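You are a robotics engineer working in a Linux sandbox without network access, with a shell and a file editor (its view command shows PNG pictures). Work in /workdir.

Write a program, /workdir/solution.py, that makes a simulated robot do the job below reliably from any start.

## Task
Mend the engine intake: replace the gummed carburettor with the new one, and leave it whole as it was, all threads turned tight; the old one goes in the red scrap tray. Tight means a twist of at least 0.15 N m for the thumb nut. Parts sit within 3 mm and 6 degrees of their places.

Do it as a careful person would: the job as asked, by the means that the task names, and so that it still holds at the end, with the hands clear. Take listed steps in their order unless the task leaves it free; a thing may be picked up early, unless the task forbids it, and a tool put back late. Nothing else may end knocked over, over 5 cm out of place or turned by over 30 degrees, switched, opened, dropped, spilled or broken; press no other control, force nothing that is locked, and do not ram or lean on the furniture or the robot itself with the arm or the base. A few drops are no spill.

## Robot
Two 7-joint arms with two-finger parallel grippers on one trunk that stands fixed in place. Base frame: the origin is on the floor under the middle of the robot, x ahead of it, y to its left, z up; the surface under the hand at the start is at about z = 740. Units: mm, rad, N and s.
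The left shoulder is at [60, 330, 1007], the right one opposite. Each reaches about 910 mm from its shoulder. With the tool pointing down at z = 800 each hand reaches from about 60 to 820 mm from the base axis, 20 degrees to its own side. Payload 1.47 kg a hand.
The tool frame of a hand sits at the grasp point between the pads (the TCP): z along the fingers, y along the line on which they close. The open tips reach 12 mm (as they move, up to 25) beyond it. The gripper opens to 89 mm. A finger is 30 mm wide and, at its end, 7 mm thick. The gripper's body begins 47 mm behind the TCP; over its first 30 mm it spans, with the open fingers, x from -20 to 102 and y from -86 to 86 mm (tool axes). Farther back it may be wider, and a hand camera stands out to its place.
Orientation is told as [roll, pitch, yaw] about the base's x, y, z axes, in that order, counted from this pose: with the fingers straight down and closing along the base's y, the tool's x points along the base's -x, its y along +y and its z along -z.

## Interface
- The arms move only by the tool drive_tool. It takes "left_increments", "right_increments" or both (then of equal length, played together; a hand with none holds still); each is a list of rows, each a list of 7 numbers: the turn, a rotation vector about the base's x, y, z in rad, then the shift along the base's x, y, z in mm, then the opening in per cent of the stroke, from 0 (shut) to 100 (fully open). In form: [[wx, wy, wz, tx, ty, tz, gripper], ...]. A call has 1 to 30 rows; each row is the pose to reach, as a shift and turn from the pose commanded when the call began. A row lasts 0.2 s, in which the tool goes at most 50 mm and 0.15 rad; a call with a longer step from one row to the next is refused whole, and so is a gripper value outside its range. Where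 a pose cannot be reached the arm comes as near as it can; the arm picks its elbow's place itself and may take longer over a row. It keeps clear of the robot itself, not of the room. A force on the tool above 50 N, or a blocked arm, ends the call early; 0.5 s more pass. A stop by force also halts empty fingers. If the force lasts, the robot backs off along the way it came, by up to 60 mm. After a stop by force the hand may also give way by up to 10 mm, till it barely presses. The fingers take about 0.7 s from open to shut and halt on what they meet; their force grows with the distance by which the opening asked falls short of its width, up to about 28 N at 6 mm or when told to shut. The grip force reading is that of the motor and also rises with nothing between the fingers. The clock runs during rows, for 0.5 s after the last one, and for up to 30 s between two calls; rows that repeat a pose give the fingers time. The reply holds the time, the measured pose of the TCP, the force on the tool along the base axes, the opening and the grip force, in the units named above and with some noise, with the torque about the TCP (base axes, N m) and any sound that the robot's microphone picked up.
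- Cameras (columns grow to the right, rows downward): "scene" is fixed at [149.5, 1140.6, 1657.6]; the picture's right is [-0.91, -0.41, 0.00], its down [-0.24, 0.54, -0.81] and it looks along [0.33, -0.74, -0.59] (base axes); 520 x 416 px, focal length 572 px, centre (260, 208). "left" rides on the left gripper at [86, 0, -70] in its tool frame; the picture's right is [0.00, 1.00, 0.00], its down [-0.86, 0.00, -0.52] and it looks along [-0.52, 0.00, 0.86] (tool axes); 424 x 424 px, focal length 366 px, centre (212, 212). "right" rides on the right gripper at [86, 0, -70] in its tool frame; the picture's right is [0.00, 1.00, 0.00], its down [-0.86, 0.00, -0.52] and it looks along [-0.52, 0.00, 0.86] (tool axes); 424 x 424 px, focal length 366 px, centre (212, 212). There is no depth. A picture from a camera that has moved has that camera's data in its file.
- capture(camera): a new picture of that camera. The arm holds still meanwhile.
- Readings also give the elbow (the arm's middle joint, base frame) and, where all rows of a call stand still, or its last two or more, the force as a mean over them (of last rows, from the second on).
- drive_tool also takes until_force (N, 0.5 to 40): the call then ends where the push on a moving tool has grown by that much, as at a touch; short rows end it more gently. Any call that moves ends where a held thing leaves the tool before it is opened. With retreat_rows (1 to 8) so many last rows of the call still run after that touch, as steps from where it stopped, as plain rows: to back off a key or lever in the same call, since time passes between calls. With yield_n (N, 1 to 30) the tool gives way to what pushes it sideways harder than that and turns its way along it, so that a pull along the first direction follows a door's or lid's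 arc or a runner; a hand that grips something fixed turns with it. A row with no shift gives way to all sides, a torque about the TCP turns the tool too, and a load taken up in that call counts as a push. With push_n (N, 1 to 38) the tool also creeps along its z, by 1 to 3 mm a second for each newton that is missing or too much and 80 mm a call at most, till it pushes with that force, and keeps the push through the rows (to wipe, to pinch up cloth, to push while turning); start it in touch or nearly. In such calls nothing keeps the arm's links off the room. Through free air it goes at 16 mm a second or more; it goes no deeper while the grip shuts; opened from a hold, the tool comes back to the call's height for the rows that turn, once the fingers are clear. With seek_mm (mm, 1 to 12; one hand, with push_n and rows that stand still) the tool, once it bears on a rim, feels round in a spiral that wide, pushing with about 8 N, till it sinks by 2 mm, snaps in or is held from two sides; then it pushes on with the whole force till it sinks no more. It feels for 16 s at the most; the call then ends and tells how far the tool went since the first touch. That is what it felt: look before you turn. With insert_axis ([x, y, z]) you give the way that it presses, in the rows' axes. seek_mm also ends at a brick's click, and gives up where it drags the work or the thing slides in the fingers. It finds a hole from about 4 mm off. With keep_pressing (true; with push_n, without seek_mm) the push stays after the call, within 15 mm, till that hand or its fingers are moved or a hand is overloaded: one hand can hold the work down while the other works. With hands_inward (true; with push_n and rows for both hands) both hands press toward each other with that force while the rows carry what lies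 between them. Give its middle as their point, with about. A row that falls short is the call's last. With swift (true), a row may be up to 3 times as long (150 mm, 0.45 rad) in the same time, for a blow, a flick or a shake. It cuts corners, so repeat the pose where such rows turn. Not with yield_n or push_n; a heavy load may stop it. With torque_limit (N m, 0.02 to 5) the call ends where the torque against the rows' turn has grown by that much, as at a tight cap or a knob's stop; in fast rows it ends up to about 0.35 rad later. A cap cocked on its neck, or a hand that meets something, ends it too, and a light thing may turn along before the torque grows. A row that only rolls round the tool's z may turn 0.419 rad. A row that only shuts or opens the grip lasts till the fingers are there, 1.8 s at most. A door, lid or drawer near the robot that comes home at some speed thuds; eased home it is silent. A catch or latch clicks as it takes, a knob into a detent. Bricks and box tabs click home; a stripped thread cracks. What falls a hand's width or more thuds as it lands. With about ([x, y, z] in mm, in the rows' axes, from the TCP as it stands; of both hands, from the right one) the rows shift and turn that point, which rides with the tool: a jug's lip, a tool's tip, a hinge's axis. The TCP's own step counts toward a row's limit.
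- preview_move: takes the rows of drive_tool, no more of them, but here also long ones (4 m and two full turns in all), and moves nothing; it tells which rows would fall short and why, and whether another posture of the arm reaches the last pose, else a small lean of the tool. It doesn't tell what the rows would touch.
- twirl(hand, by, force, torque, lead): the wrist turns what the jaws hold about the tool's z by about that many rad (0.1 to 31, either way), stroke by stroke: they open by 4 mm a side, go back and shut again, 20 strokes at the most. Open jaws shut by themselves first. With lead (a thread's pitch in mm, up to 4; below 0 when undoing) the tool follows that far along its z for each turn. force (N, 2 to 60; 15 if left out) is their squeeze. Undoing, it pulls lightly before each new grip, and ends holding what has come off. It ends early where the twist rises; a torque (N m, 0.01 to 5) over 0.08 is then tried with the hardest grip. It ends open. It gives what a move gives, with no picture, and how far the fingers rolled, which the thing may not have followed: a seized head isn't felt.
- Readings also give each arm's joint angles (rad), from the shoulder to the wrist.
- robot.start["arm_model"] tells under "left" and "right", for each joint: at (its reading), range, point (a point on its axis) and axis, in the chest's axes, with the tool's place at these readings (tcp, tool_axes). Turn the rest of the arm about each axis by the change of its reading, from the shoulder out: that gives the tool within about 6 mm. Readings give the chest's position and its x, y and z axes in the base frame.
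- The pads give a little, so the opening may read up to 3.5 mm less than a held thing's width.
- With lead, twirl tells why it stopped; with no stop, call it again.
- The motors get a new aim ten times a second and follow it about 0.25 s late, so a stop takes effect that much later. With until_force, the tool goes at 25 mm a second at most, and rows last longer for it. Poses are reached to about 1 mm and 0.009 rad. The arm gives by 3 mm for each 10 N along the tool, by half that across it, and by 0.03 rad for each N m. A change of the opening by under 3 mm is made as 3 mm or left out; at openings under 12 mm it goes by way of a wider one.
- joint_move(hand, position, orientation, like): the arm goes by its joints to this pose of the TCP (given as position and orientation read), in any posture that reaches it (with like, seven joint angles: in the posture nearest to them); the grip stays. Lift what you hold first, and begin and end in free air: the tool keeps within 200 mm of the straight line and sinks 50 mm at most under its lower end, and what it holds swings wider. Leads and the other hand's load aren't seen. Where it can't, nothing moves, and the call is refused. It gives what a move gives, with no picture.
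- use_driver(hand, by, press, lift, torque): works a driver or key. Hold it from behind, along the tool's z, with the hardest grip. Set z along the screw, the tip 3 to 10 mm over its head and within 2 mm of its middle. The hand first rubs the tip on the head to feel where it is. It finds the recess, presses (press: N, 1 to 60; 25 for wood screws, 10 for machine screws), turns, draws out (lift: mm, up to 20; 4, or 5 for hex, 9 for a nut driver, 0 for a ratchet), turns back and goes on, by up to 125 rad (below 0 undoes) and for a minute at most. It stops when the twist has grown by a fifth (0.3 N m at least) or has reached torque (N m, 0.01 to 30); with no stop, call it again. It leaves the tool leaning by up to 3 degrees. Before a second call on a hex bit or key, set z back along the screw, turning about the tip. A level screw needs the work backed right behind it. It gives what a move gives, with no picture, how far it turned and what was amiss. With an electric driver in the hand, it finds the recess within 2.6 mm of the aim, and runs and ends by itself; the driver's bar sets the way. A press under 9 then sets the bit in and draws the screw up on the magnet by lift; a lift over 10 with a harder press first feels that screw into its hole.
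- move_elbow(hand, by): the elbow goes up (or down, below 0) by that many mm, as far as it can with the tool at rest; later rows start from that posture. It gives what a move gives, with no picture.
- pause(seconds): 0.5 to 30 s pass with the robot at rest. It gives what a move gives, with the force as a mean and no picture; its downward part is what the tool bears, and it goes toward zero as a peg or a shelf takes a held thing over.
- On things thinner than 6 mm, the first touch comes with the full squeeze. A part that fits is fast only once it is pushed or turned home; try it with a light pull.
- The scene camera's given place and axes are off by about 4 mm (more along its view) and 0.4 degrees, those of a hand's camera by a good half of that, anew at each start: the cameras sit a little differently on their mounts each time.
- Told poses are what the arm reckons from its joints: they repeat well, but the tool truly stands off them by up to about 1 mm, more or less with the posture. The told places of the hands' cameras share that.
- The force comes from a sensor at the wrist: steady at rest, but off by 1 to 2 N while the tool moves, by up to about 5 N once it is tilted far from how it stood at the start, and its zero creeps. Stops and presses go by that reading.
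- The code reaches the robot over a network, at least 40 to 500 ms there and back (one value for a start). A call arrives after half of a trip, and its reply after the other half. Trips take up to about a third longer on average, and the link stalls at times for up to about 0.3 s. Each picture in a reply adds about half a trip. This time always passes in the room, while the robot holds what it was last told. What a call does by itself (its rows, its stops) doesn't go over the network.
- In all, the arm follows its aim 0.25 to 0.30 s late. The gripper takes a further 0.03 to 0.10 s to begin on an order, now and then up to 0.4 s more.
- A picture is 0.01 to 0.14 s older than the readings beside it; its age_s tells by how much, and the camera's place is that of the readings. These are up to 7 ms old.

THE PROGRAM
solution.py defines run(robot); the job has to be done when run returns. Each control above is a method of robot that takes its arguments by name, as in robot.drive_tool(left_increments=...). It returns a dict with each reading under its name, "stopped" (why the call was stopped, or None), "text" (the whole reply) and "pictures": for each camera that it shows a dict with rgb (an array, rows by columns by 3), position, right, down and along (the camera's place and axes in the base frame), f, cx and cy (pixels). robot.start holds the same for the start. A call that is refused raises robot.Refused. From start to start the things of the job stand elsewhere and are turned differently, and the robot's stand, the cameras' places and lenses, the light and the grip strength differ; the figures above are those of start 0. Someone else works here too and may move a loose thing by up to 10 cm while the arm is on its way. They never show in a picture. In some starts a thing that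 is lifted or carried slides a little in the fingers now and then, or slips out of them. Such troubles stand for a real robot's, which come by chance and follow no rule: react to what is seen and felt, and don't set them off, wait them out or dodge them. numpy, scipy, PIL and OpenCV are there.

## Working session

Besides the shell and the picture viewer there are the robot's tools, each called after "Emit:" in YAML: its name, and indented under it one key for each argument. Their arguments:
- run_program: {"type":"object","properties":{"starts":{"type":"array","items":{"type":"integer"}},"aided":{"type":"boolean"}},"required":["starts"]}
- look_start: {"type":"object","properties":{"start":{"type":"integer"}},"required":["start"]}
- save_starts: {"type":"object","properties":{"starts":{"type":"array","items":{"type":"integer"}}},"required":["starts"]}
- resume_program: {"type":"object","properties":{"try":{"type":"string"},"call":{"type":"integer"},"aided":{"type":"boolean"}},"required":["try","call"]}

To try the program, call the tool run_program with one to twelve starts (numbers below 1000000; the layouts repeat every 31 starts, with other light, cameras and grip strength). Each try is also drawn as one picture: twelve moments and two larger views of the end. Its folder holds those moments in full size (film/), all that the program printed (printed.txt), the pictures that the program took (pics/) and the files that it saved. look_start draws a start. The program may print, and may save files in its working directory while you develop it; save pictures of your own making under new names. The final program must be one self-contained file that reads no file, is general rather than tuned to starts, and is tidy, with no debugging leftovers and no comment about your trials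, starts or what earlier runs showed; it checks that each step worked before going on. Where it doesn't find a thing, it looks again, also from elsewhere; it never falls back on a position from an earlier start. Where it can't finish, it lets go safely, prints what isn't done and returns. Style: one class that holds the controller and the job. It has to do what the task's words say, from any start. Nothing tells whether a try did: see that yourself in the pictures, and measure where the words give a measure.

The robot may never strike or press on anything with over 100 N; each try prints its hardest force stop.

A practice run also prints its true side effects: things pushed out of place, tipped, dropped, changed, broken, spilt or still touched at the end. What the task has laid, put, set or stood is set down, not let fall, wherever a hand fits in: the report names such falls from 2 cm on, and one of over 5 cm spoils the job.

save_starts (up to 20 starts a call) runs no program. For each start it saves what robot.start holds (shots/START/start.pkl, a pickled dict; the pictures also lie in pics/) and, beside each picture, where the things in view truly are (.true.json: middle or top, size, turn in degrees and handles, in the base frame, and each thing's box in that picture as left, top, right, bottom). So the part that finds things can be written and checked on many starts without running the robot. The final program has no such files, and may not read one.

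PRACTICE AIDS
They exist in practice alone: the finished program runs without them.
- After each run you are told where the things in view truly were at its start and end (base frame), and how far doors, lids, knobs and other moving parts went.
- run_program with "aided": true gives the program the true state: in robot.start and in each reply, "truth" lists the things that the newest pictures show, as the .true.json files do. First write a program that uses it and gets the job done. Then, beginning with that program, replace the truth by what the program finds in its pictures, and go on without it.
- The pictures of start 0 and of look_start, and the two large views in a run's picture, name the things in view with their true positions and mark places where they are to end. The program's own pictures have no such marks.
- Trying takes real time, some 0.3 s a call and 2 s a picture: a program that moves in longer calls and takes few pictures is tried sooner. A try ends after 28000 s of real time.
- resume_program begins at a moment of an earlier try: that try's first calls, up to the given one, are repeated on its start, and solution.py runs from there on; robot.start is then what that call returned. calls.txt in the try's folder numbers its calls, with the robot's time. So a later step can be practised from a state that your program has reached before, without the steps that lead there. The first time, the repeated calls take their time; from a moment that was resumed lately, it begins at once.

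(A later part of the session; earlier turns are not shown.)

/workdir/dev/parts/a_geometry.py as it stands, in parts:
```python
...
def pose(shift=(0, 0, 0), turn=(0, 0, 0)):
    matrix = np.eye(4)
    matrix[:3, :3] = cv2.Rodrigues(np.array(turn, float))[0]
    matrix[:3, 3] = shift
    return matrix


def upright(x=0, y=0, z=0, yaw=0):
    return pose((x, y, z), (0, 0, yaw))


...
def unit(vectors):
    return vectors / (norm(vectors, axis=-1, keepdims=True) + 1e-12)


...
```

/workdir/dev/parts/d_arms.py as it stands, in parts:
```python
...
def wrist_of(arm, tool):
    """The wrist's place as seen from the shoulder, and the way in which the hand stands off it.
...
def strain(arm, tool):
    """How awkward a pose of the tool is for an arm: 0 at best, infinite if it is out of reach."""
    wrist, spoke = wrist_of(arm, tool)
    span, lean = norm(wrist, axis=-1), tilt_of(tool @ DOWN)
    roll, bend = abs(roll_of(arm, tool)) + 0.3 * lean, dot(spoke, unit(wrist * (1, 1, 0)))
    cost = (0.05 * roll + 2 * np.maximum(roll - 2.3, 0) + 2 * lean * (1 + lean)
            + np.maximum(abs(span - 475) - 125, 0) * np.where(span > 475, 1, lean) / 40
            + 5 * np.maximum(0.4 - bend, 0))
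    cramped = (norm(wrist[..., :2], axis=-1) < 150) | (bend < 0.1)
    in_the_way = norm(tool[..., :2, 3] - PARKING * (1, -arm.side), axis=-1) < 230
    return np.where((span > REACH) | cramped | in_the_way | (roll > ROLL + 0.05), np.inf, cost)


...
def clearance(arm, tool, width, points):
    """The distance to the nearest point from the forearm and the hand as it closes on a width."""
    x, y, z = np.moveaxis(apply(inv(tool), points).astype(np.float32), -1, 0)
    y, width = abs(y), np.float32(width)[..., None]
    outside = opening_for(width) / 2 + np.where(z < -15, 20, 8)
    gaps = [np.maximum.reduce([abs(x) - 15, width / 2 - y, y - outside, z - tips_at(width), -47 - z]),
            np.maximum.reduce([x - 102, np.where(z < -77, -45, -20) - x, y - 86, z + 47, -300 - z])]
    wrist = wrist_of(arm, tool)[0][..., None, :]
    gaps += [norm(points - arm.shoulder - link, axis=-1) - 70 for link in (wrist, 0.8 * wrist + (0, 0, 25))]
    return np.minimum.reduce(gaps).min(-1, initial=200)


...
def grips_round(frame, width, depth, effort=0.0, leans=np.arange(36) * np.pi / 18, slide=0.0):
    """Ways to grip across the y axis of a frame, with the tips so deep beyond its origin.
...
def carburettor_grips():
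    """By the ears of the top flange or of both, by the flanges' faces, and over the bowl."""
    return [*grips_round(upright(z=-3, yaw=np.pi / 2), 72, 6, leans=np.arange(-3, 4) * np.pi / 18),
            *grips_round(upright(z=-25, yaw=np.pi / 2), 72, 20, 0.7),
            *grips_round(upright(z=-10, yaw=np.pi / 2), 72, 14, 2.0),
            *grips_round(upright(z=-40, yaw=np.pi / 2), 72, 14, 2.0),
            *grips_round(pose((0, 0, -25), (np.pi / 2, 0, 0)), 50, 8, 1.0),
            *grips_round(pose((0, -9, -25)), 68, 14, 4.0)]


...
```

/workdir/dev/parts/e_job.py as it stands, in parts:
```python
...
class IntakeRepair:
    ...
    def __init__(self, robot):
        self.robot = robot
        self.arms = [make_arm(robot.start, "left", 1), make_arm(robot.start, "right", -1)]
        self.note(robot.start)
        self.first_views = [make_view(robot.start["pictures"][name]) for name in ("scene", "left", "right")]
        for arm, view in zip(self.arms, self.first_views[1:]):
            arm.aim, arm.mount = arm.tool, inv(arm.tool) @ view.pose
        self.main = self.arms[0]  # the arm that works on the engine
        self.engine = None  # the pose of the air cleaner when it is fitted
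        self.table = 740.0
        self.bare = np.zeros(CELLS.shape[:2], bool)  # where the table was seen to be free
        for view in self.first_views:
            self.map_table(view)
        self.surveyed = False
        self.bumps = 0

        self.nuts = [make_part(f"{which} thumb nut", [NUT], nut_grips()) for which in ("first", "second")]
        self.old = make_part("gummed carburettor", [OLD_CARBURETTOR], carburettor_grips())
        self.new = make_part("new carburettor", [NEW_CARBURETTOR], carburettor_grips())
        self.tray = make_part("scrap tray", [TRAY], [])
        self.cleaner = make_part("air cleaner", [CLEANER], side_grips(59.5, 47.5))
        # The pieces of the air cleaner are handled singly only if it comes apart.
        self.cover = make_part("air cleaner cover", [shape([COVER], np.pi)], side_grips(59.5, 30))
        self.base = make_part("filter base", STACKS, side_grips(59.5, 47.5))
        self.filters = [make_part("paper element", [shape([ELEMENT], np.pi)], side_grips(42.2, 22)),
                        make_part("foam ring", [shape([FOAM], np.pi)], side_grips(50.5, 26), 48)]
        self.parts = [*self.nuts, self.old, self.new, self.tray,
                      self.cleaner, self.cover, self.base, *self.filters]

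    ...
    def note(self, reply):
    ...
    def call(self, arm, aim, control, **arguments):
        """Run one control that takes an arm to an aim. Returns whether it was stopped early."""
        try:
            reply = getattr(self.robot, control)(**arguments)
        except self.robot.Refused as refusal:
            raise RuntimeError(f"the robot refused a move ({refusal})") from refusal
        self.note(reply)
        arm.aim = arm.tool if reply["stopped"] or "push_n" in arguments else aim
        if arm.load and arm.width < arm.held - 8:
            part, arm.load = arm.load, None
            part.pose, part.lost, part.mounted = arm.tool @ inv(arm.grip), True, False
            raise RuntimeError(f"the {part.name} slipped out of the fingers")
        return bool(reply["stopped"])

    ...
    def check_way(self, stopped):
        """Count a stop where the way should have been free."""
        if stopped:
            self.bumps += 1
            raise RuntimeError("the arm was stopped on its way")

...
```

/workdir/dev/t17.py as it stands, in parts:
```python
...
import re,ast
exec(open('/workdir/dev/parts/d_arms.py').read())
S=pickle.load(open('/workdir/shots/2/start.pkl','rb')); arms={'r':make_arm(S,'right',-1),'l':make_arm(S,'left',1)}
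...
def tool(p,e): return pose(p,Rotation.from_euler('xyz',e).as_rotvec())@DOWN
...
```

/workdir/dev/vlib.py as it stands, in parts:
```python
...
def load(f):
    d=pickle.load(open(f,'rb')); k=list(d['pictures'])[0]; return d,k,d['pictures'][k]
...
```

```bash
cd /workdir; cat dev/parts/c_vision.py
```

```text
# -------------------------------------------------------------------------------------- vision

WAYS = 8  # edge directions told apart in a search
NEAR, FAR, WIDE = 180, 1000, 800  # the bounds of the area in which things are looked for


def make_view(picture):
    """A picture with its camera, its colour classes and the strength and direction of its edges."""
    rgb = picture["rgb"].astype(np.float32)
    red, green, blue = cv2.GaussianBlur(rgb, (0, 0), 0.8).transpose(2, 0, 1)
    total = red + green + blue + 30
    warm, yellow = (red - green) / total, (green - blue) / total
    grey = (abs(warm) < 0.06) & (abs(yellow) < 0.045)
    colours = np.array([(warm > 0.07) & (yellow < 0.45 * warm),
                        (warm < -0.025) & (yellow > 0) & (yellow < 0.035 - 0.4 * warm),
                        grey & (total > 240),
                        (abs(red - green) < 14 + 0.02 * total) & (abs(yellow) < 0.045) & (total < 420),
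                        (warm > 0.01) & (yellow > 0.03) & (yellow > 0.45 * warm),
                        (warm < -0.02) & (yellow > 0.02 - 0.3 * warm) & (blue > red),
                        (yellow > 0.08) & (abs(warm) < 0.5 * yellow)], np.float32)
    for lettered in (RED, GREEN):
        colours[lettered] = cv2.morphologyEx(colours[lettered], cv2.MORPH_CLOSE, np.ones((7, 7)))
    tone = cv2.GaussianBlur(np.log(rgb + 40), (0, 0), 0.8)
    dx, dy = (cv2.Scharr(tone, -1, *order) / 32 for order in ((1, 0), (0, 1)))
    camera = np.eye(4)
    axes = np.array([picture[name] for name in ("right", "down", "along")]).T
    camera[:3, :3] = Rotation.from_matrix(axes).as_matrix()
    camera[:3, 3] = picture["position"]
    return SimpleNamespace(pose=camera, f=picture["f"], colours=colours,
                           centre=np.array([picture["cx"], picture["cy"]]) - 0.5,
                           slope=np.dstack([(dx * dx).sum(2), (dx * dy).sum(2), (dy * dy).sum(2)]))


def pixels(view, points):
    """Where points, given in the camera's frame, show in the picture."""
    return points[..., :2] / np.maximum(points[..., 2:], 1) * view.f + view.centre


def in_picture(view, at):
    return ((at > 1) & (at < np.array(view.slope.shape[1::-1]) - 2)).all(-1)


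def read_layers(view, layers, layer, at, outside):
    inside = in_picture(view, at)
    column, row = np.moveaxis((at * inside[..., None] + 0.5).astype(int), -1, 0)
    return np.where(inside, layers[layer, row, column], outside)


def contrast(slope, across):
    """The contrast of an edge that is crossed in the given direction; 1 is just a clear one."""
    xx, xy, yy = np.moveaxis(slope, -1, 0)
    x, y = across[..., 0], across[..., 1]
    square = np.maximum(xx * x * x + 2 * xy * x * y + yy * y * y, 0)
    return np.sqrt(square * (square / np.maximum(xx + yy, square + 1e-9)) ** 3) / 0.04


def saturated(value):
    return value ** 2 / (1 + value ** 2)


def project_edges(view, edges, turn, shift):
    """The pixels of edge points and the directions in which the edges are crossed there."""
    place, way, _ = np.moveaxis(edges @ turn.T, 1, 0)
    place = place + shift[..., None, :]
    at = pixels(view, place)
    return at, unit(pixels(view, place + 0.1 * way) - at)[..., ::-1] * (1, -1)


def colour_match(view, form, turn, shift, visible):
    """The share of a part's visible spots that have their colour."""
    at = pixels(view, form.spots[:, :3] @ turn.T + shift[..., None, :])
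    match = read_layers(view, view.colours, form.spots[:, 3].astype(int), at, 0.5)
    return dot(match, visible) / np.maximum(visible.sum(-1), 1)


def nearest_edges(view, form, seen, reach):
    """For a part at a pose in the camera's frame: the picture's edge next to each of its own."""
    edges = form.edges[shown(form, inv(seen)[:3, 3])[:len(form.edges)]]
    at, across = project_edges(view, edges, seen[:3, :3], seen[:3, 3])
    inside = in_picture(view, at)
    steps = np.arange(-2.5 * reach - 0.5, 2.5 * reach + 0.6, 0.5)
    line = (at[:, None] + across[:, None] * steps[:, None]).astype(np.float32)
    sharp = contrast(cv2.remap(view.slope, line, None, cv2.INTER_CUBIC), across[:, None])
    before, here, after = sharp[:, :-2], sharp[:, 1:-1], sharp[:, 2:]
    offset = steps[1:-1] + 0.25 * (after - before) / np.maximum(2 * here - before - after, 1e-6)
    peak = (here >= before) & (here > after)
    weight = peak * saturated(here / reach ** 0.5) * np.exp(-0.5 * np.minimum((offset / reach) ** 2, 50))
    best = np.arange(len(at)), weight.argmax(1)
    target = at + across * (offset * peak)[best][:, None]
    return edges[inside, 0], target[inside], across[inside], weight[best][inside]


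def fit(form, views, model, spread, reach):
    """Adjust parameters, each expected within its spread, till a part's edges meet the pictures'.

    model(parameters) gives the part's pose in the frame of each view's camera. Returns the
    parameters and the share of the edges that were found.
    """
    spread = np.array(spread, float)
    values = np.zeros(len(spread))
    for width in np.r_[np.geomspace(max(reach, 1), 1, 7), 1, 1]:
        matches = [nearest_edges(view, form, seen, width)
                   for view, seen in zip(views, model(values * spread))]

        def misfit(trial):
            errors = [trial * 0.7 * width]
            for view, seen, match in zip(views, model(trial * spread), matches):
                points, target, across, weight = match
                errors.append(dot(pixels(view, apply(seen, points)) - target, across) * np.sqrt(weight))
            return np.concatenate(errors)

        now = misfit(values)
        slopes = np.array([misfit(values + step) - now for step in np.eye(len(values)) * 1e-3])
        values = values - np.linalg.lstsq(slopes.T * 1e3, now, rcond=None)[0]
    weights = np.concatenate([match[3] for match in matches])
    return values * spread, weights.sum() / max(len(weights), 50)


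def refine(view, form, guess, spread, reach):
    """A part's pose near a guess, and a score from 0 to 1 for its edges and colours.

    The spread tells how far it may be off: three turns and three shifts in the base frame.
    """
    to_camera = inv(view.pose)
    way, edges = fit(form, [view], lambda values: [to_camera @ moved(guess, values)], spread, reach)
    seen = to_camera @ moved(guess, way)
    visible = shown(form, inv(seen)[:3, 3])[len(form.edges):]
    colours = colour_match(view, form, seen[:3, :3], seen[:3, 3], visible)
    return moved(guess, way), edges * (0.4 + 0.6 * colours)


def sight_lines(turn, shifts):
    """For a part at some places in the camera's frame: the index into its list of visible points."""
    x, y, z = (-shifts @ turn).T
    return (np.round(np.arctan2(np.hypot(x, y), z) / SIGHT_STEP).astype(int),
            np.round(np.arctan2(y, x) / SIGHT_STEP).astype(int))


def recognise(view, form, poses, offsets, step, spread):
    """Try some poses of a part, each shifted by all offsets. Returns the best few with their scores."""
    to_camera, count = inv(view.pose), len(form.edges)
    offsets = offsets @ to_camera[:3, :3].T
    trials = [(seen[:3, :3], offsets + seen[:3, 3]) for seen in to_camera @ np.array(poses)]
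    colour = np.array([colour_match(view, form, *trial, form.shown[..., count:][sight_lines(*trial)])
                       * in_picture(view, pixels(view, trial[1])) for trial in trials])
    likely = colour >= np.clip(colour.max(initial=0) - 0.35, 0.3, 0.5)
    if not likely.any():
        return []
    slack = max(step * view.f / np.median(trials[0][1][likely.any(0), 2]), 2)
    angles = np.arange(WAYS) * np.pi / WAYS
    layers = np.array([cv2.dilate(saturated(contrast(view.slope, across)).astype(np.float32),
                                  np.ones((int(slack / 1.5) * 2 + 1,) * 2))
                       for across in np.c_[np.cos(angles), np.sin(angles)]])
    layers -= 0.6 * layers.mean(0)
    score = np.full(colour.shape, -1.0)
    for index, (turn, shifts) in enumerate(trials):
        chosen = np.flatnonzero(likely[index])
        visible = form.shown[..., :count:2][sight_lines(turn, shifts[chosen])]
        at, across = project_edges(view, form.edges[::2][visible.any(0)], turn, shifts[chosen])
        way = np.round(np.arctan2(across[..., 1], across[..., 0]) * WAYS / np.pi).astype(int) % WAYS
        edges = dot(read_layers(view, layers, way, at, 0.15), visible[:, visible.any(0)])
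        score[index, chosen] = edges / np.maximum(visible.sum(1), 1) + 0.4 * colour[index, chosen]
    found = []
    while len(found) < 8 and score.max() > 0:
        index, place = np.unravel_index(score.argmax(), score.shape)
        seen = np.eye(4)
        seen[:3, :3], seen[:3, 3] = trials[index][0], trials[index][1][place]
        found.append(refine(view, form, view.pose @ seen, spread, slack))
        similar = [np.trace(turn.T @ seen[:3, :3]) > 2.75 for turn, _ in trials]
        score[np.ix_(similar, norm(offsets - offsets[place], axis=1) < 2.5 * step)] = -1
    return found


def find_resting(view, form, rests, middle, radius, taken=(), play=1.0):
    """Look for a part in any of some resting poses round a point, but off the taken points."""
    size, level = form.box[1, 0], apply(rests[0], form.box.mean(0))[2]
    grain = norm(view.pose[:3, 3] - (*middle, level)) / view.f
    step = max(1.2 + 0.07 * size, 2 * grain)
    steps = np.arange(-radius, radius + 1, step)
    offsets = np.array(np.meshgrid(steps + middle[0], steps + middle[1], 0.0)).reshape(3, -1).T
    offsets = offsets[(offsets[:, 0] > NEAR) & (offsets[:, 0] < FAR) & (abs(offsets[:, 1]) < WIDE)]
    for point in taken:
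        offsets = offsets[norm(offsets[:, :2] - point, axis=1) > 18]
    seen = apply(inv(view.pose), offsets + (0, 0, level))
    table = view.colours[TEAL].astype(np.uint8)
    depths = np.array([cv2.distanceTransform(mask, cv2.DIST_L2, 3) for mask in (table, 1 - table)])
    inside, outside = (read_layers(view, depths, layer, pixels(view, seen), np.inf) * seen[:, 2] / view.f
                       for layer in (0, 1))
    offsets = offsets[(seen[:, 2] > 20) & (inside < 0.5 * size) & (outside < size + max(200 - radius, 40))]
    poses = []
    for rest in rests:
        period = form.period if abs(rest[2, 2]) > 0.99 else 2 * np.pi
        poses += [upright(yaw=yaw) @ rest for yaw in np.arange(0, max(period - 0.01, 0.01), np.pi / 18)]
    return recognise(view, form, poses, offsets, step, (1e-6, 1e-6, 0.3, 20, 20, play))


def best_of(candidates):
    return max(candidates, key=lambda candidate: candidate[1], default=(None, 0.0))


def find_held(view, form, tool, expected):
    """Look for a part between the pads, where it may have slid and swung from its expected pose."""
    spread = (0.1, 0.1, 0.1, 5, 5, 5)
    found = refine(view, form, expected, spread, 3)
    if norm((inv(expected) @ found[0])[2, :2]) < 0.04:
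        found = refine(view, form, expected, (1e-6, 1e-6, 0.1, 5, 5, 2), 3)
    if found[1] > 0.65:
        return found
    slides = list(product(np.arange(-12, 13, 1.5), (-1.5, 0, 1.5), np.arange(-6, 16, 1.5)))
    swings = [expected @ pose(turn=tool[:3, 1] @ expected[:3, :3] * swing)
              for swing in np.arange(-10, 11) * 0.05]
    return best_of([found, *recognise(view, form, swings, slides @ tool[:3, :3].T, 1.2, spread)])
```

```bash
cd /workdir; cat dev/brief.sh; cat dev/t8.py; cat dev/mock.py; cat dev/v2.py; cat dev/xlib.py; ls runs | tail -20; grep -n "leant\|blocked" runs/022_start3/log.txt | head -5; grep -n "#21[0-9] \|#22[0-9] " runs/022_start3/log.txt | cut -c1-260
```

```text
#!/bin/bash
grep -v '^ *[0-9.]* #[0-9]* *\. ' /workdir/runs/$1/log.txt | grep -v 'regrip\|threaded\|> sight\|> lift\|> let_go\|> carry\|> feel_down\|capture\|> plan\|> take\|< take\|fetch\|< look_for\|< spot\|> settle\|> review\|> spot\|> check_grip\|> grasp' | sed 's/thumb nut/nut/;s/carburettor/carb/' | cut -c1-${2:-170}
from mock import *
for s in range(int(sys.argv[1]),31,2):
    j=job_at(s); t0=time.time(); o='%2d %s'%(s,j.main.name[0]); j.surveyed=True
    for p in (j.new,j.tray): j.bare|=(norm(CELLS-p.pose[:2,3],axis=2)<100)&(CELLS[...,0]>230)
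    for n in j.nuts: o+=play(j,n,[])
    o+=play(j,j.cleaner,[])
    j.old.pose=j.old.seat; j.old.mounted=True; j.old.lost=False
    o+=' OLD'+play(j,j.old,tray_places(j))+' NEW'+play(j,j.new,[j.new.seat])+' CL'+play(j,j.cleaner,[j.engine])
    for n in j.nuts: o+=play(j,n,[raised(n.seat,6)])
    print(o.replace(' e0.0 0>0 r0','').replace(' w25','').replace(' w60',''),'%.1fs'%(time.time()-t0),flush=True)
import sys; sys.path.insert(0,'/workdir/dev')
import pickle,glob,time,vlib
exec(''.join(open(f).read() for f in sorted(glob.glob('/workdir/dev/parts/*.py'))))
np.set_printoptions(precision=2,suppress=True)
def job_at(s):
    S=pickle.load(open(f'/workdir/shots/{s}/start.pkl','rb')); j=IntakeRepair(SimpleNamespace(start=S)); t=vlib.start_truth(s)
    j.note_engine(vlib.tpose(t['air cleaner cover'],910)); j.main=min(j.arms,key=lambda a:norm(j.engine[:3,3]-a.shoulder))
    j.new.pose=vlib.tpose(t['new carburettor'])@pose((0,9,25)); j.tray.pose=vlib.tpose(t['red scrap tray'],775); j.new.lost=j.tray.lost=False
    j.new.seat=j.old.seat; j.map_table(make_view(S['pictures']['scene']))
    return j
def tray_places(j): return [j.tray.pose @ upright(x, 0, 19, yaw) @ upright(y=9) for x in (0, -20, 20) for yaw in np.arange(8) * np.pi / 4]
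def rest_no(form,T): return int(np.argmax([r[2,:3]@T[2,:3] for r in form.rests]))
def play(j,p,goals):
    o=''
    for k in range(7):
        try: a,g,goal=j.plan(p,goals)
        except RuntimeError: p.lost=False; return o+' FAIL'
        T0,T1=p.pose@g['pose'],goal@g['pose']; sg=lambda T:np.degrees(tilt_of(T@DOWN))*np.sign(T[2,0]+1e-3)
        o+=' [%s w%.0f e%.1f %.0f>%.0f r%d'%(a.name[0],g['width'],g['effort'],sg(T0),sg(T1),rest_no(p.form,goal))
        p.pose=goal; p.mounted=False
        if not goals or any(goal is x for x in goals): return o+(' %d,%d]'%tuple(goal[:2,3]) if not goals else ']')
        o+=' %d,%d]'%tuple(goal[:2,3])
    return o+' LOOP'
import sys,time; sys.path.insert(0,'/workdir/dev')
import vlib; from vlib import load,truth,tpose,start_truth,glob,pickle
t0=time.time()
exec(''.join(open('/workdir/dev/parts/'+f).read() for f in ['a_geometry.py','b_shapes.py','c_vision.py']))
LOAD=time.time()-t0
def draw(p,v,form,T,sc=2,txt='',crop=None):
    im=cv2.resize(p['rgb'][:,:,::-1],None,fx=sc,fy=sc,interpolation=cv2.INTER_CUBIC)
    if T is not None:
        seen=inv(v.pose)@T
        pts,tg,ac,w=nearest_edges(v,form,seen,1)
        for a,ww in zip(pixels(v,apply(seen,pts)),w): cv2.circle(im,tuple(((a+0.5)*sc).astype(int)),1,(0,255,255) if ww>0.4 else (255,0,255),-1)
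        vis=shown(form,inv(seen)[:3,3])[len(form.edges):]; at=pixels(v,apply(seen,form.spots[:,:3]))
        m=read_layers(v,v.colours,form.spots[:,3].astype(int),at,0.5)
        for a,k in zip(at[vis],m[vis]): cv2.circle(im,tuple(((a+0.5)*sc).astype(int)),2,(255,128,0) if k else (0,0,255),-1)
        if crop:
            c=((pixels(v,apply(seen,form.box.mean(0)))+0.5)*sc).astype(int); im=np.pad(im,((crop,crop),(crop,crop),(0,0)))
            c=np.clip(c,0,np.array(im.shape[1::-1])-2*crop)+crop; im=im[c[1]-crop//2:c[1]+crop//2,c[0]-crop//2:c[0]+crop//2].copy()
    cv2.putText(im,txt,(5,18),0,0.55,(255,255,255),2)
    return im
def sheet(ims,cols,out='view/a.png'):
    H=max(i.shape[0] for i in ims);W=max(i.shape[1] for i in ims)
    ims=[np.pad(i,((0,H-i.shape[0]),(0,W-i.shape[1]),(0,0))) for i in ims]
    while len(ims)%cols: ims.append(np.zeros_like(ims[0]))
    cv2.imwrite(out,np.vstack([np.hstack(ims[i:i+cols]) for i in range(0,len(ims),cols)]))
def rest_no(form,T): return int(np.argmax([r[2,:3]@T[2,:3] for r in form.rests]))
def find(v,form,floor,mid,rad,rests=None): return sorted(find_resting(v,form,[raised(r,floor) for r in (form.rests if rests is None else [form.rests[i] for i in rests])],mid,rad),key=lambda c:-c[1])
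def summary(form,cs):
    d={}
    for T,s in cs: d.setdefault(rest_no(form,T),s)
    return ' '.join('r%d:%.2f'%kv for kv in d.items())

import json
from PIL import Image
def pic(path):
    p=json.load(open(path+'.json')); p['rgb']=np.array(Image.open(path+'.png').convert('RGB')); return p

def job_resumed(robot,start):
    S=_pk.load(open(f'/workdir/shots/{start}/start.pkl','rb')); P=_Proxy(robot); P.start=S
    j=IntakeRepair(P); j.note(P.pause(seconds=0.5))
    for a in j.arms: a.aim=a.tool; a.opening=min(a.width,STROKE)
    return j
def truth(j,cam):
    return {t['name']:t for t in j.robot.capture(camera=cam)['truth']}
def say(j,cam,*names):
    d=j.robot.capture(camera=cam)
    print('  pic',_state['cap'],[(t['name'][:8],t.get('centre'),t['yaw'],t.get('tilt'),t.get('foot_top_z')) for t in d['truth'] if any(n in t['name'] for n in names)])
def aim_camera(arm,target,dist,az,el):
    az,el=np.radians([az,el])
    along=np.array([np.cos(az)*np.cos(el),np.sin(az)*np.cos(el),-np.sin(el)])
    right=np.array([-np.sin(az),np.cos(az),0]); C=np.eye(4); C[:3,:3]=np.array([right,np.cross(along,right),along]).T; C[:3,3]=np.array(target)-dist*along
    return C@inv(arm.mount)
def around(j,arm,target,names,azs=(180,100,260),dist=190,el=55):
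    j.set_fingers(arm,STROKE)
    for az in azs:
        T=aim_camera(arm,target,dist,az,el); j.go_over(arm,T); j.move(arm,T); j.rest(arm); say(j,arm.name,*names)
def grab(j,arm,tool,opening,shut=0):
    j.go_over(arm,tool); j.set_fingers(arm,opening); j.move(arm,tool@pose((0,0,-40))); s=j.move(arm,tool,until_force=5); j.rest(arm); f=arm.force
    j.set_fingers(arm,shut); j.rest(arm); w=arm.width; j.move(arm,raised(arm.aim,30)); j.rest(arm); _p('grab',s,'w',w,'weight %.1f'%(f-arm.force))
def put(j,arm,tool,opening):
    j.follow(arm,path_between(arm,arm.aim,raised(tool,30))); j.rest(arm); print('  over',arm.force,j.robot.pause(seconds=0.5)[arm.name+'_joint angles']); say(j,arm.name)
    print('  left %.1f'%j.feel_down(arm,tool,3)); j.set_fingers(arm,opening); j.move(arm,arm.aim@pose((0,0,-50)))
016_start39
016_start40
016_start5
016_start8
016_start9
017_start1
017_start2
017_start8
017_start9
018_start0
019_start0
020_start0
021_start0
021_start2
021_start3
021_start4
022_start1
022_start2
022_start3
022_start8
421: 392.8 #223      . drive l 3 {'until_force': 5} [867.9, 105.6, 797.0] [0.007, 0.704, 2.906] F [1.2, 2.0, -0.4] T -0.14 w 88.8 q -0.019 0.061 ['the left forearm leant on something, up to 17 N', 'stopped in row 3 (left hand): the arm was blocked; the commanded pose is now the measured one']
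430: 393.6 #224   . drive l 1  [869.4, 105.7, 798.4] [0.005, 0.705, 2.906] F [0.6, 0.3, -0.5] T -0.01 w 88.8 q -0.021 0.063 ['the left forearm leant on something, up to 7 N']
431: 395.5 #225   . drive l 3  [869.1, 106.4, 867.3] [0.005, 0.705, 2.906] F [0.8, 0.4, -0.7] T -0.03 w 88.8 q -0.019 0.059 ['the left forearm leant on something, up to 7 N']
448: 411.8 #232      . drive l 3 {'until_force': 5} [867.2, 104.2, 793.8] [0.009, 0.702, 2.908] F [0.6, -1.1, -0.5] T 0.07 w 88.8 q -0.014 0.068 ['the left forearm leant on something, up to 27 N', 'stopped in row 3 (left hand): the arm was blocked; the commanded pose is now the measured one']
457: 412.6 #233   . drive l 1  [867.7, 104.6, 795.0] [0.007, 0.703, 2.908] F [0.9, 0.1, -0.5] T -0.01 w 88.8 q -0.016 0.07 ['the left forearm leant on something, up to 8 N']
388: 365.4 #210    capture right 15
389: 365.4 #210    > sight scrap tray view (605.7 -103.3 774.5 y98.9 t0.0) 45
390: 365.4 #210     ~ cand scrap tray (605.5 -103.1 773.1 y99.0 t0.0)0.72/0 (605.8 -106.8 773.6 y99.6 t0.0)0.63/0 (611.5 -102.3 773.5 y99.0 t0.0)0.43/0 (593.4 -120.3 774.5 y8.8 t0.0)0.35/0 0.1s
391: 365.4 #210    < sight True (605.5 -103.1 774.5 y99.0 t0.0) 
392: 365.4 #210   < look_for True
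393: 365.4 #210  > review gummed carburettor
394: 365.4 #210   > look_for gummed carburettor (596.2 -105.1 793.5 y98.8 t0.0)
395: 367.1 #211    . drive r 3  [665.5, -133.0, 1039.6] [-0.003, 0.002, 2.684] F [-0.3, -0.3, 0.5] T 0.0 w 88.8 q -0.01 0.768 
396: 369.6 #212    . joint r 0  [619.0, -62.3, 1039.3] [-0.002, 0.0, -1.895] F [-0.6, -0.7, -0.3] T 0.01 w 88.8 q 0.021 -0.794 
397: 371.3 #213    . drive r 5  [619.2, -62.4, 914.6] [-0.002, 0.0, -1.897] F [-0.1, -0.3, -0.1] T 0.0 w 88.8 q 0.03 -0.787 
398: 372.4 #214    . pause r 0  [619.2, -62.4, 914.4] [-0.002, 0.0, -1.897] F [-0.2, -0.4, -0.1] T 0.01 w 88.8 q 0.03 -0.789 
399: 372.4 #215    capture right 16
400: 372.4 #215    > sight gummed carburettor view (596.2 -105.1 793.5 y98.8 t0.0) 45
401: 372.4 #215     ~ cand gummed carburettor (596.4 -104.1 796.6 y99.3 t0.0)0.65/0 (596.1 -104.7 795.4 y-80.6 t0.0)0.48/0 (563.5 -100.6 772.5 y110.3 t90.0)0.27/0 (560.3 -114.2 773.1 y110.5 t90.0)0.25/0 1.5s
402: 372.4 #215    < sight True (596.4 -104.1 793.5 y99.3 t0.0) 
403: 372.4 #215   < look_for True
404: 372.4 #215 > fit_new
405: 372.4 #215  > mount new carburettor
406: 372.4 #215   > fetch new carburettor [(679.7 269.9 865.5 y90.0 t0.0)]
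407: 372.4 #215    > take new carburettor [(679.7 269.9 865.5 y90.0 t0.0)]
408: 372.4 #215     > plan new carburettor [(679.7 269.9 865.5 y90.0 t0.0)]
409: 372.4 #215     < plan [left,grip(3.2 -9.0 -21.2 y0.0 t40.0) w68 e4.0,(420.0 -90.0 789.5 y60.0 t0.0)] 4.7s
410: 380.1 #216     . drive r 4  [618.8, -62.7, 1038.9] [-0.002, 0.0, -1.897] F [-0.4, -0.3, -0.5] T 0.01 w 88.8 q 0.042 -0.787 
411: 382.4 #217     . joint r 0  [279.7, -350.0, 1139.2] [0.0, 0.004, -1.498] F [-0.2, -0.5, -0.2] T 0.0 w 88.8 q -0.021 -1.714 
412: 385.1 #218     . joint l 0  [859.1, 113.4, 1039.3] [-0.001, 0.695, 2.913] F [0.6, 0.0, -0.8] T 0.0 w 88.8 q -0.026 0.052 
413: 387.7 #219     . drive l 9  [867.5, 111.6, 838.5] [-0.002, 0.697, 2.911] F [0.7, 0.2, -0.6] T -0.01 w 88.8 q -0.03 0.068 
414: 388.8 #220     . pause l 0  [867.7, 111.5, 839.0] [-0.002, 0.698, 2.911] F [0.4, 0.2, -0.6] T 0.0 w 88.8 q -0.03 0.068 
415: 388.8 #221     capture left 17
416: 388.8 #221     > sight new carburettor view (868.8 101.8 789.5 y167.0 t0.0) 25
417: 388.8 #221      ~ cand new carburettor (869.2 101.9 789.7 y167.0 t0.0)0.72/0 (869.2 101.8 739.6 y153.4 t180.0)0.52/0 (869.2 101.8 789.5 y-13.1 t0.0)0.39/0 (869.1 101.8 739.4 y180.0 t180.0)0.21/0 0.3s
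418: 388.8 #221     < sight True (869.2 101.9 789.5 y167.0 t0.0) 
419: 388.8 #221     > grasp left new carburettor (868.1 111.4 768.4 y167.0 t140.0)
420: 390.1 #222      . drive l 1  [867.7, 111.5, 839.0] [-0.002, 0.698, 2.911] F [0.6, 0.1, -0.6] T 0.0 w 88.8 q -0.03 0.068 
421: 392.8 #223      . drive l 3 {'until_force': 5} [867.9, 105.6, 797.0] [0.007, 0.704, 2.906] F [1.2, 2.0, -0.4] T -0.14 w 88.8 q -0.019 0.061 ['the left forearm leant on something, up to 17 N', 'stopped in row 3 (left hand): the arm was blocked; the command
422: 392.8 #223      !! grasp the hand didn't get where it was sent
423: 392.8 #223     > distrust new carburettor grip(3.2 -9.0 -21.2 y0.0 t40.0) w68 e4.0
424: 392.8 #223     !! take the hand didn't get where it was sent
425: 392.8 #223    !! fetch the hand didn't get where it was sent
426: 392.8 #223   !! mount the hand didn't get where it was sent
427: 392.8 #223  !! fit_new the hand didn't get where it was sent
428: 392.8 #223 > recover
429: 392.8 #223  > let_go left
430: 393.6 #224   . drive l 1  [869.4, 105.7, 798.4] [0.005, 0.705, 2.906] F [0.6, 0.3, -0.5] T -0.01 w 88.8 q -0.021 0.063 ['the left forearm leant on something, up to 7 N']
431: 395.5 #225   . drive l 3  [869.1, 106.4, 867.3] [0.005, 0.705, 2.906] F [0.8, 0.4, -0.7] T -0.03 w 88.8 q -0.019 0.059 ['the left forearm leant on something, up to 7 N']
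432: 395.5 #225 > fit_new
433: 395.5 #225  > mount new carburettor
434: 395.5 #225   > fetch new carburettor [(679.7 269.9 865.5 y90.0 t0.0)]
435: 395.5 #225    > take new carburettor [(679.7 269.9 865.5 y90.0 t0.0)]
436: 395.5 #225     > plan new carburettor [(679.7 269.9 865.5 y90.0 t0.0)]
437: 395.5 #225     < plan [left,grip(3.2 -9.0 -21.2 y0.0 t40.0) w68 e5.0,(420.0 -90.0 789.5 y60.0 t0.0)] 4.5s
438: 402.4 #226     . drive l 5  [860.7, 108.5, 1040.1] [0.003, 0.705, 2.906] F [0.8, 0.4, -0.7] T -0.03 w 88.8 q -0.01 0.049 
439: 403.2 #227     . joint l 0  [859.6, 113.3, 1038.9] [0.0, 0.698, 2.913] F [0.7, 0.0, -0.5] T 0.0 w 88.8 q -0.016 0.054 
440: 406.6 #228     . drive l 9  [868.1, 111.5, 838.6] [0.0, 0.698, 2.913] F [0.9, 0.2, -0.7] T -0.01 w 88.8 q -0.023 0.072 
441: 407.6 #229     . pause l 0  [868.0, 111.5, 838.5] [0.0, 0.698, 2.913] F [0.8, 0.2, -0.5] T -0.02 w 88.8 q -0.023 0.072 
```

```bash
cd /workdir; cat runs/022_start3/printed.txt | head -40; ls runs/022_start3 runs/022_start3/film; python3 -c "
import pickle,numpy as np
np.set_printoptions(precision=3,suppress=True)
d=pickle.load(open('shots/3/start.pkl','rb'))
for k,v in d['arm_model']['left'].items(): print(k,v)
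print(d['left_joint angles'])
"
```

```text
Trouble: the hand didn't get where it was sent.
Trouble: the hand didn't get where it was sent.
Trouble: the hand didn't get where it was sent.
Trouble: the hand didn't get where it was sent.
Trouble: the hand didn't get where it was sent.
Trouble: the hand didn't get where it was sent.
Trouble: the hand didn't get where it was sent.
Trouble: the hand didn't get where it was sent.
Trouble: the hand didn't get where it was sent.
Trouble: the hand didn't get where it was sent.
Not done: fitting the new carburettor, fitting the air cleaner, tightening the first thumb nut, tightening the second thumb nut, the last look.
t=562 engine (679.7 269.9 909.5 y90.0 t0.0)
runs/022_start3:
calls.txt
film
film.png
log.txt
pics
printed.txt
solution.py

runs/022_start3/film:
00_0s.png
01_23s.png
02_59s.png
03_86s.png
04_109s.png
05_138s.png
06_185s.png
07_228s.png
08_289s.png
09_359s.png
10_475s.png
11_562s.png
at [0.71367, -0.63687, -0.37088, 1.99648, -0.22096, 1.74533, -2.77001]
range [[-3.05433, 3.05433], [-2.02458, 2.05949], [-3.05433, 3.05433], [-0.05236, 3.15905], [-3.05433, 3.05433], [-1.65806, 3.10669], [-3.05433, 3.05433]]
point [[60.0, 330.0, 0.0], [60.0, 330.0, 0.0], [-71.7, 444.1, 235.6], [-29.5, 432.7, 264.7], [278.8, 330.6, 398.3], [278.8, 330.6, 398.3], [349.5, 303.1, 301.2]]
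axis [[0.0, 0.0, -1.0], [0.6546, 0.756, 0.0], [0.4495, -0.3893, -0.804], [0.3898, 0.8953, -0.2155], [-0.9176, 0.3579, -0.1727], [0.3633, 0.9317, 0.0004], [0.0008, -0.0007, 1.0]]
slides [False, False, False, False, False, False, False]
tcp [349.4, 303.2, 151.4]
tool_axes [[-1.0, 0.0003, 0.0008], [0.0003, 1.0, 0.0007], [-0.0008, 0.0007, -1.0]]
[0.714, -0.637, -0.372, 1.997, -0.222, 1.745, -2.77]
```

View /workdir/runs/022_start3/film/10_475s.png

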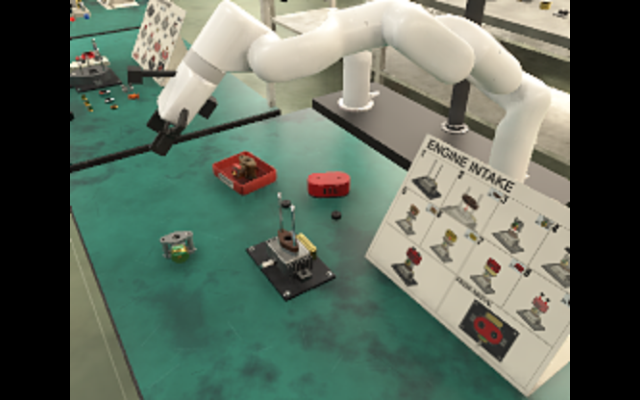

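View /workdir/runs/022_start3/pics/000_scene.png

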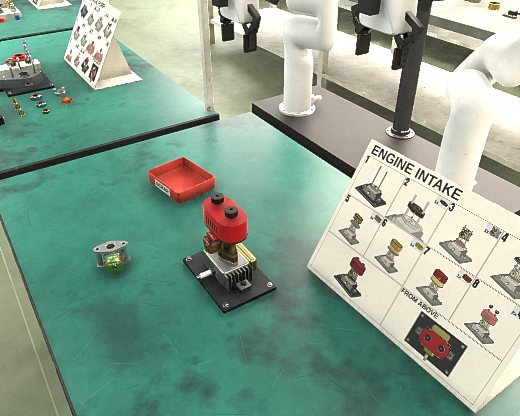

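```bash
cd /workdir; python3 -c "
import pickle,numpy as np,cv2
d=pickle.load(open('shots/3/start.pkl','rb'))
for k,v in d['arm_model']['right'].items(): print(k,v)
import glob
fs=['runs/022_start3/film/09_359s.png']+sorted(glob.glob('runs/022_start2/film/*'))[2:11:2]
ims=[cv2.imread(f) for f in fs]
cv2.imwrite('view/a.png',np.vstack([np.hstack([i[:,70:570] for i in ims[:3]]),np.hstack([i[:,70:570] for i in ims[3:6]])]))
"
```

```text
at [0.41905, 0.10559, 0.24225, 1.47725, -0.02478, 1.56137, -2.48168]
range [[-3.05433, 3.05433], [-2.02458, 2.05949], [-3.05433, 3.05433], [-0.05236, 3.15905], [-3.05433, 3.05433], [-1.65806, 3.10669], [-3.05433, 3.05433]]
point [[60.0, -330.0, 0.0], [60.0, -330.0, 0.0], [88.2, -317.4, 291.4], [129.4, -285.3, 286.0], [401.6, -76.3, 360.4], [401.6, -76.3, 360.4], [461.6, -29.7, 263.4]]
axis [[0.0, 0.0, 1.0], [-0.4069, 0.9135, 0.0], [0.0963, 0.0429, 0.9944], [-0.613, 0.7897, 0.0253], [0.7897, 0.6134, -0.0091], [-0.6134, 0.7898, 0.0005], [-0.0001, 0.0006, -1.0]]
slides [False, False, False, False, False, False, False]
tcp [461.6, -29.6, 113.6]
tool_axes [[-1.0, -0.0004, 0.0001], [-0.0004, 1.0, 0.0006], [-0.0001, 0.0006, -1.0]]
```

View /workdir/view/a.png

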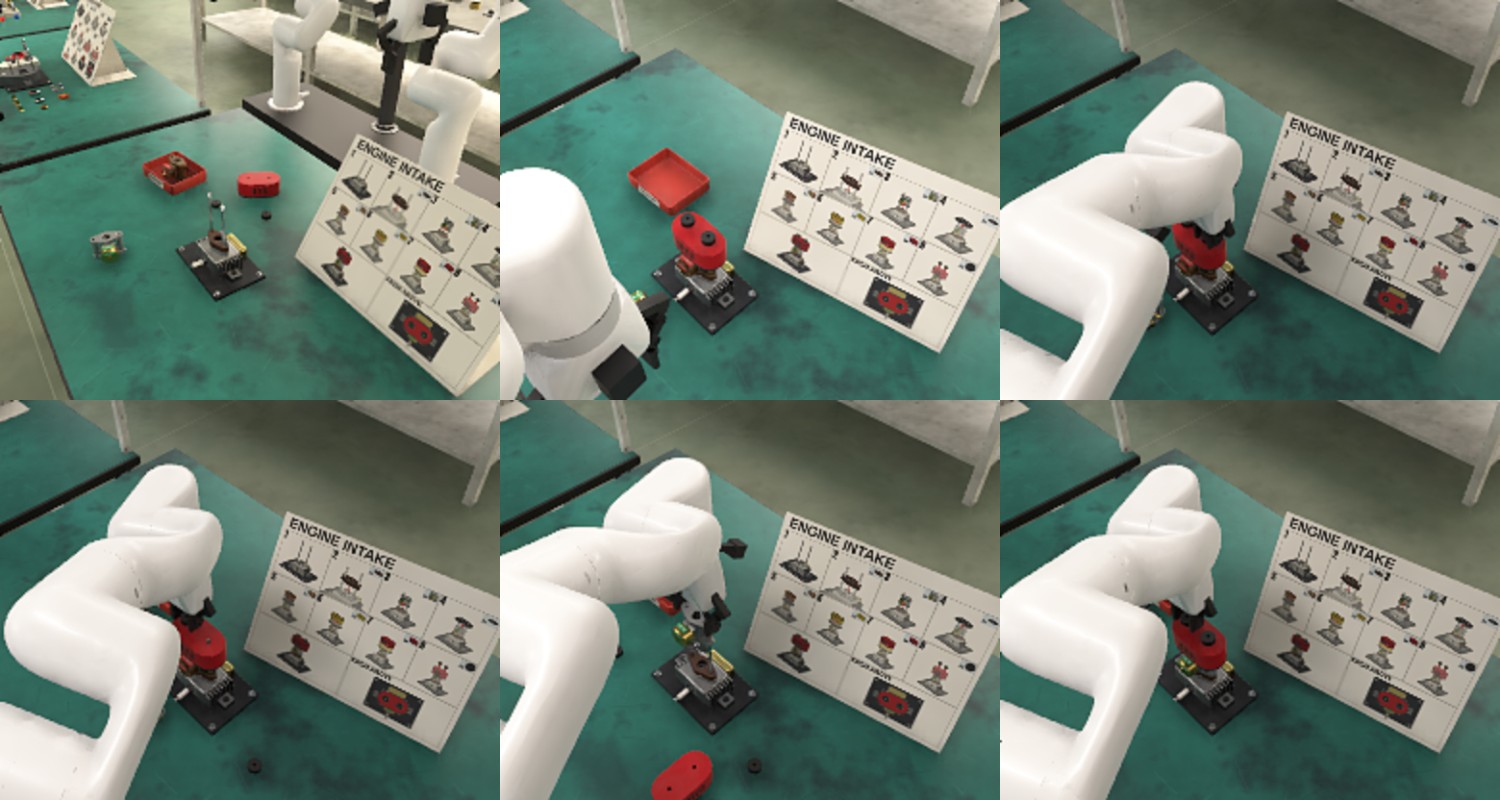

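```bash
cd /workdir; cp -r dev/parts dev/parts_v2_1; grep -ho "stopped in row [0-9]* ([a-z ]*): [^']*" runs/02[12]_*/log.txt | sed 's/row [0-9]*/row/; s/[0-9.]\+/N/g' | sort | uniq -c | sort -rn | head -20
python3 - <<'E'
import re
p='/workdir/dev/parts/d_arms.py'; s=open(p).read()
s=s.replace('''    wrist = wrist_of(arm, tool)[0][..., None, :]
    gaps += [norm(points - arm.shoulder - link, axis=-1) - 70 for link in (wrist, 0.8 * wrist + (0, 0, 25))]
    return''','''    wrist, spoke = wrist_of(arm, tool)
    outward = arm.side * unit(np.cross(spoke, tool[..., :3, 2]))  # the forearm's end bulges that way
    links = ((wrist, 70), (wrist + 55 * outward, 58), (0.82 * wrist + 25 * outward + (0, 0, 25), 70))
    gaps += [norm(points - arm.shoulder - link[..., None, :], axis=-1) - radius for link, radius in links]
    return''')
s=s.replace('''    """By the ears of the top flange or of both, by the flanges' faces, and over the bowl."""
    return [''','''    """By the ears of the top flange or of both, by the flanges' faces, and over the bowl."""
    far_out = np.radians([-50, -40, -30, 30, 40, 50])
    return [''')
s=s.replace('''            *grips_round(pose((0, -9, -25)), 68, 14, 4.0)]''','''            *grips_round(upright(0, -9, -25), 68, 14, 4.0),
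            *grips_round(upright(0, -9, -25, -0.35), 71, 14, 6.0, far_out),
            *grips_round(upright(0, -9, -25, 0.35), 71, 14, 6.0, far_out)]''')
open(p,'w').write(s)
p='/workdir/dev/parts/e_job.py'; s=open(p).read()
s=s.replace('''        self.note(reply)
        arm.aim = arm.tool if reply["stopped"] or''','''        self.note(reply)
        self.blocked = "blocked" in str(reply["stopped"])
        arm.aim = arm.tool if reply["stopped"] or''')
s=s.replace('''        self.bumps = 0
''','''        self.blocked, self.bumps = False, 0
''')
s=s.replace('''            arm.aim = arm.tool
            raise RuntimeError("the hand didn't get where it was sent")''','''            arm.aim = arm.tool
            self.check_way(self.blocked)
            raise RuntimeError("the hand didn't get where it was sent")''')
open(p,'w').write(s)
E
cd dev; (timeout 500 python3 t8.py 0 > /tmp/a0.txt &  timeout 500 python3 t8.py 1 > /tmp/a1.txt; wait); cat /tmp/a0.txt /tmp/a1.txt | sort -n | sed 's/.*OLD/OLD/; s/ CL.*\] / /' | paste <(cat /tmp/a0.txt /tmp/a1.txt | sort -n | cut -c1-4) - | cut -c1-200
```

```text
     34 stopped in row (right hand): the force on the tool changed by as much as was asked; the commanded pose now lies on the row
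     27 stopped in row (left hand): the force on the tool changed by as much as was asked; the commanded pose now lies on the row
     15 stopped in row (right hand): the torque grew by the amount asked; the commanded pose is now the measured one
     11 stopped in row (left hand): the arm was blocked; the commanded pose is now the measured one
     10 stopped in row (left hand): the torque grew by the amount asked; the commanded pose is now the measured one
      3 stopped in row (right hand): the held thing left the tool; the commanded pose is now the measured one
 0 l	OLD [l w72] NEW [l w72] 17.7s
 1 r	OLD [r w72 590,-10] [l w72] NEW [r w72 e0.0 10>10 r0 590,-10] [r w72] 28.3s
 2 r	OLD [r w72 420,160] [l w72 e0.0 10>10 r0] NEW [r w72] 23.9s
 3 l	OLD [l w72] NEW FAIL 21.9s
 4 r	OLD [r w72 470,130] [l w72] NEW [r w72 e0.0 20>20 r0 500,-290] [r w72] 35.4s
 5 r	OLD [r w72 490,90] [l w72] NEW [l w72 520,80] [r w72] 27.9s
 6 r	OLD [r w72] NEW [r w72] 15.5s
 7 r	OLD [r w72] NEW [l w72 e0.0 20>20 r0 510,-290] [r w72] 21.9s
 8 l	OLD [l w72] NEW [l w72] 12.5s
 9 r	OLD [r w72 450,150] [l w72] NEW [l w72 450,150] [r w72] 35.0s
10 r	OLD [r w72] NEW [r w72 e0.0 10>10 r0 380,20] [r w72] 22.7s
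11 r	OLD [r w72 580,-20] [l w72] NEW [l w72 e0.0 20>20 r0 580,-20] [r w72] 23.6s
12 r	OLD [r w72 420,160] [l w72] NEW [r w72] 21.3s
13 r	OLD [r w72] NEW [r w72 e0.0 10>10 r0 420,-80] [r w72] 17.4s
14 r	OLD [r w72 330,60] [l w72] NEW [r w72] 27.9s
15 r	OLD [r w72 410,-100] [l w72] NEW [r w72] 14.8s
16 r	OLD [r w72 480,-330] [r w72 e0.0 10>10 r0] NEW [r w72] 12.6s
17 r	OLD [r w72 430,-190] [r w72 e2.0 40>40 r0] NEW [r w72] 12.8s
18 r	OLD [r w72 400,-60] [l w72] NEW [r w72] 15.7s
19 l	OLD [l w72] NEW [l w72] 10.4s
20 l	OLD [l w72] NEW [l w72] 9.6s
21 l	OLD [l w72] NEW [l w72] 11.4s
22 l	OLD [l w72] NEW [l w72] 9.3s
23 r	OLD [r w72] NEW [r w72] 12.0s
24 r	OLD [r w72 470,130] [l w72] NEW [l w72 470,130] [r w72] 26.6s
25 l	OLD [l w72] NEW [l w72 e0.0 10>10 r0 530,-70] [l w72] 16.9s
26 l	OLD [l w72] NEW [l w72] 11.5s
27 r	OLD [r w72 460,140] [l w72] NEW [r w72] 20.9s
28 r	OLD [r w72 390,0] [l w72] NEW [r w72] 21.4s
29 r	OLD [r w72 520,80] [l w72] NEW [l w72 e0.0 30>30 r0 520,80] [r w72] 27.3s
30 r	OLD [r w72 470,130] [l w72] NEW [r w72] 26.5s
```

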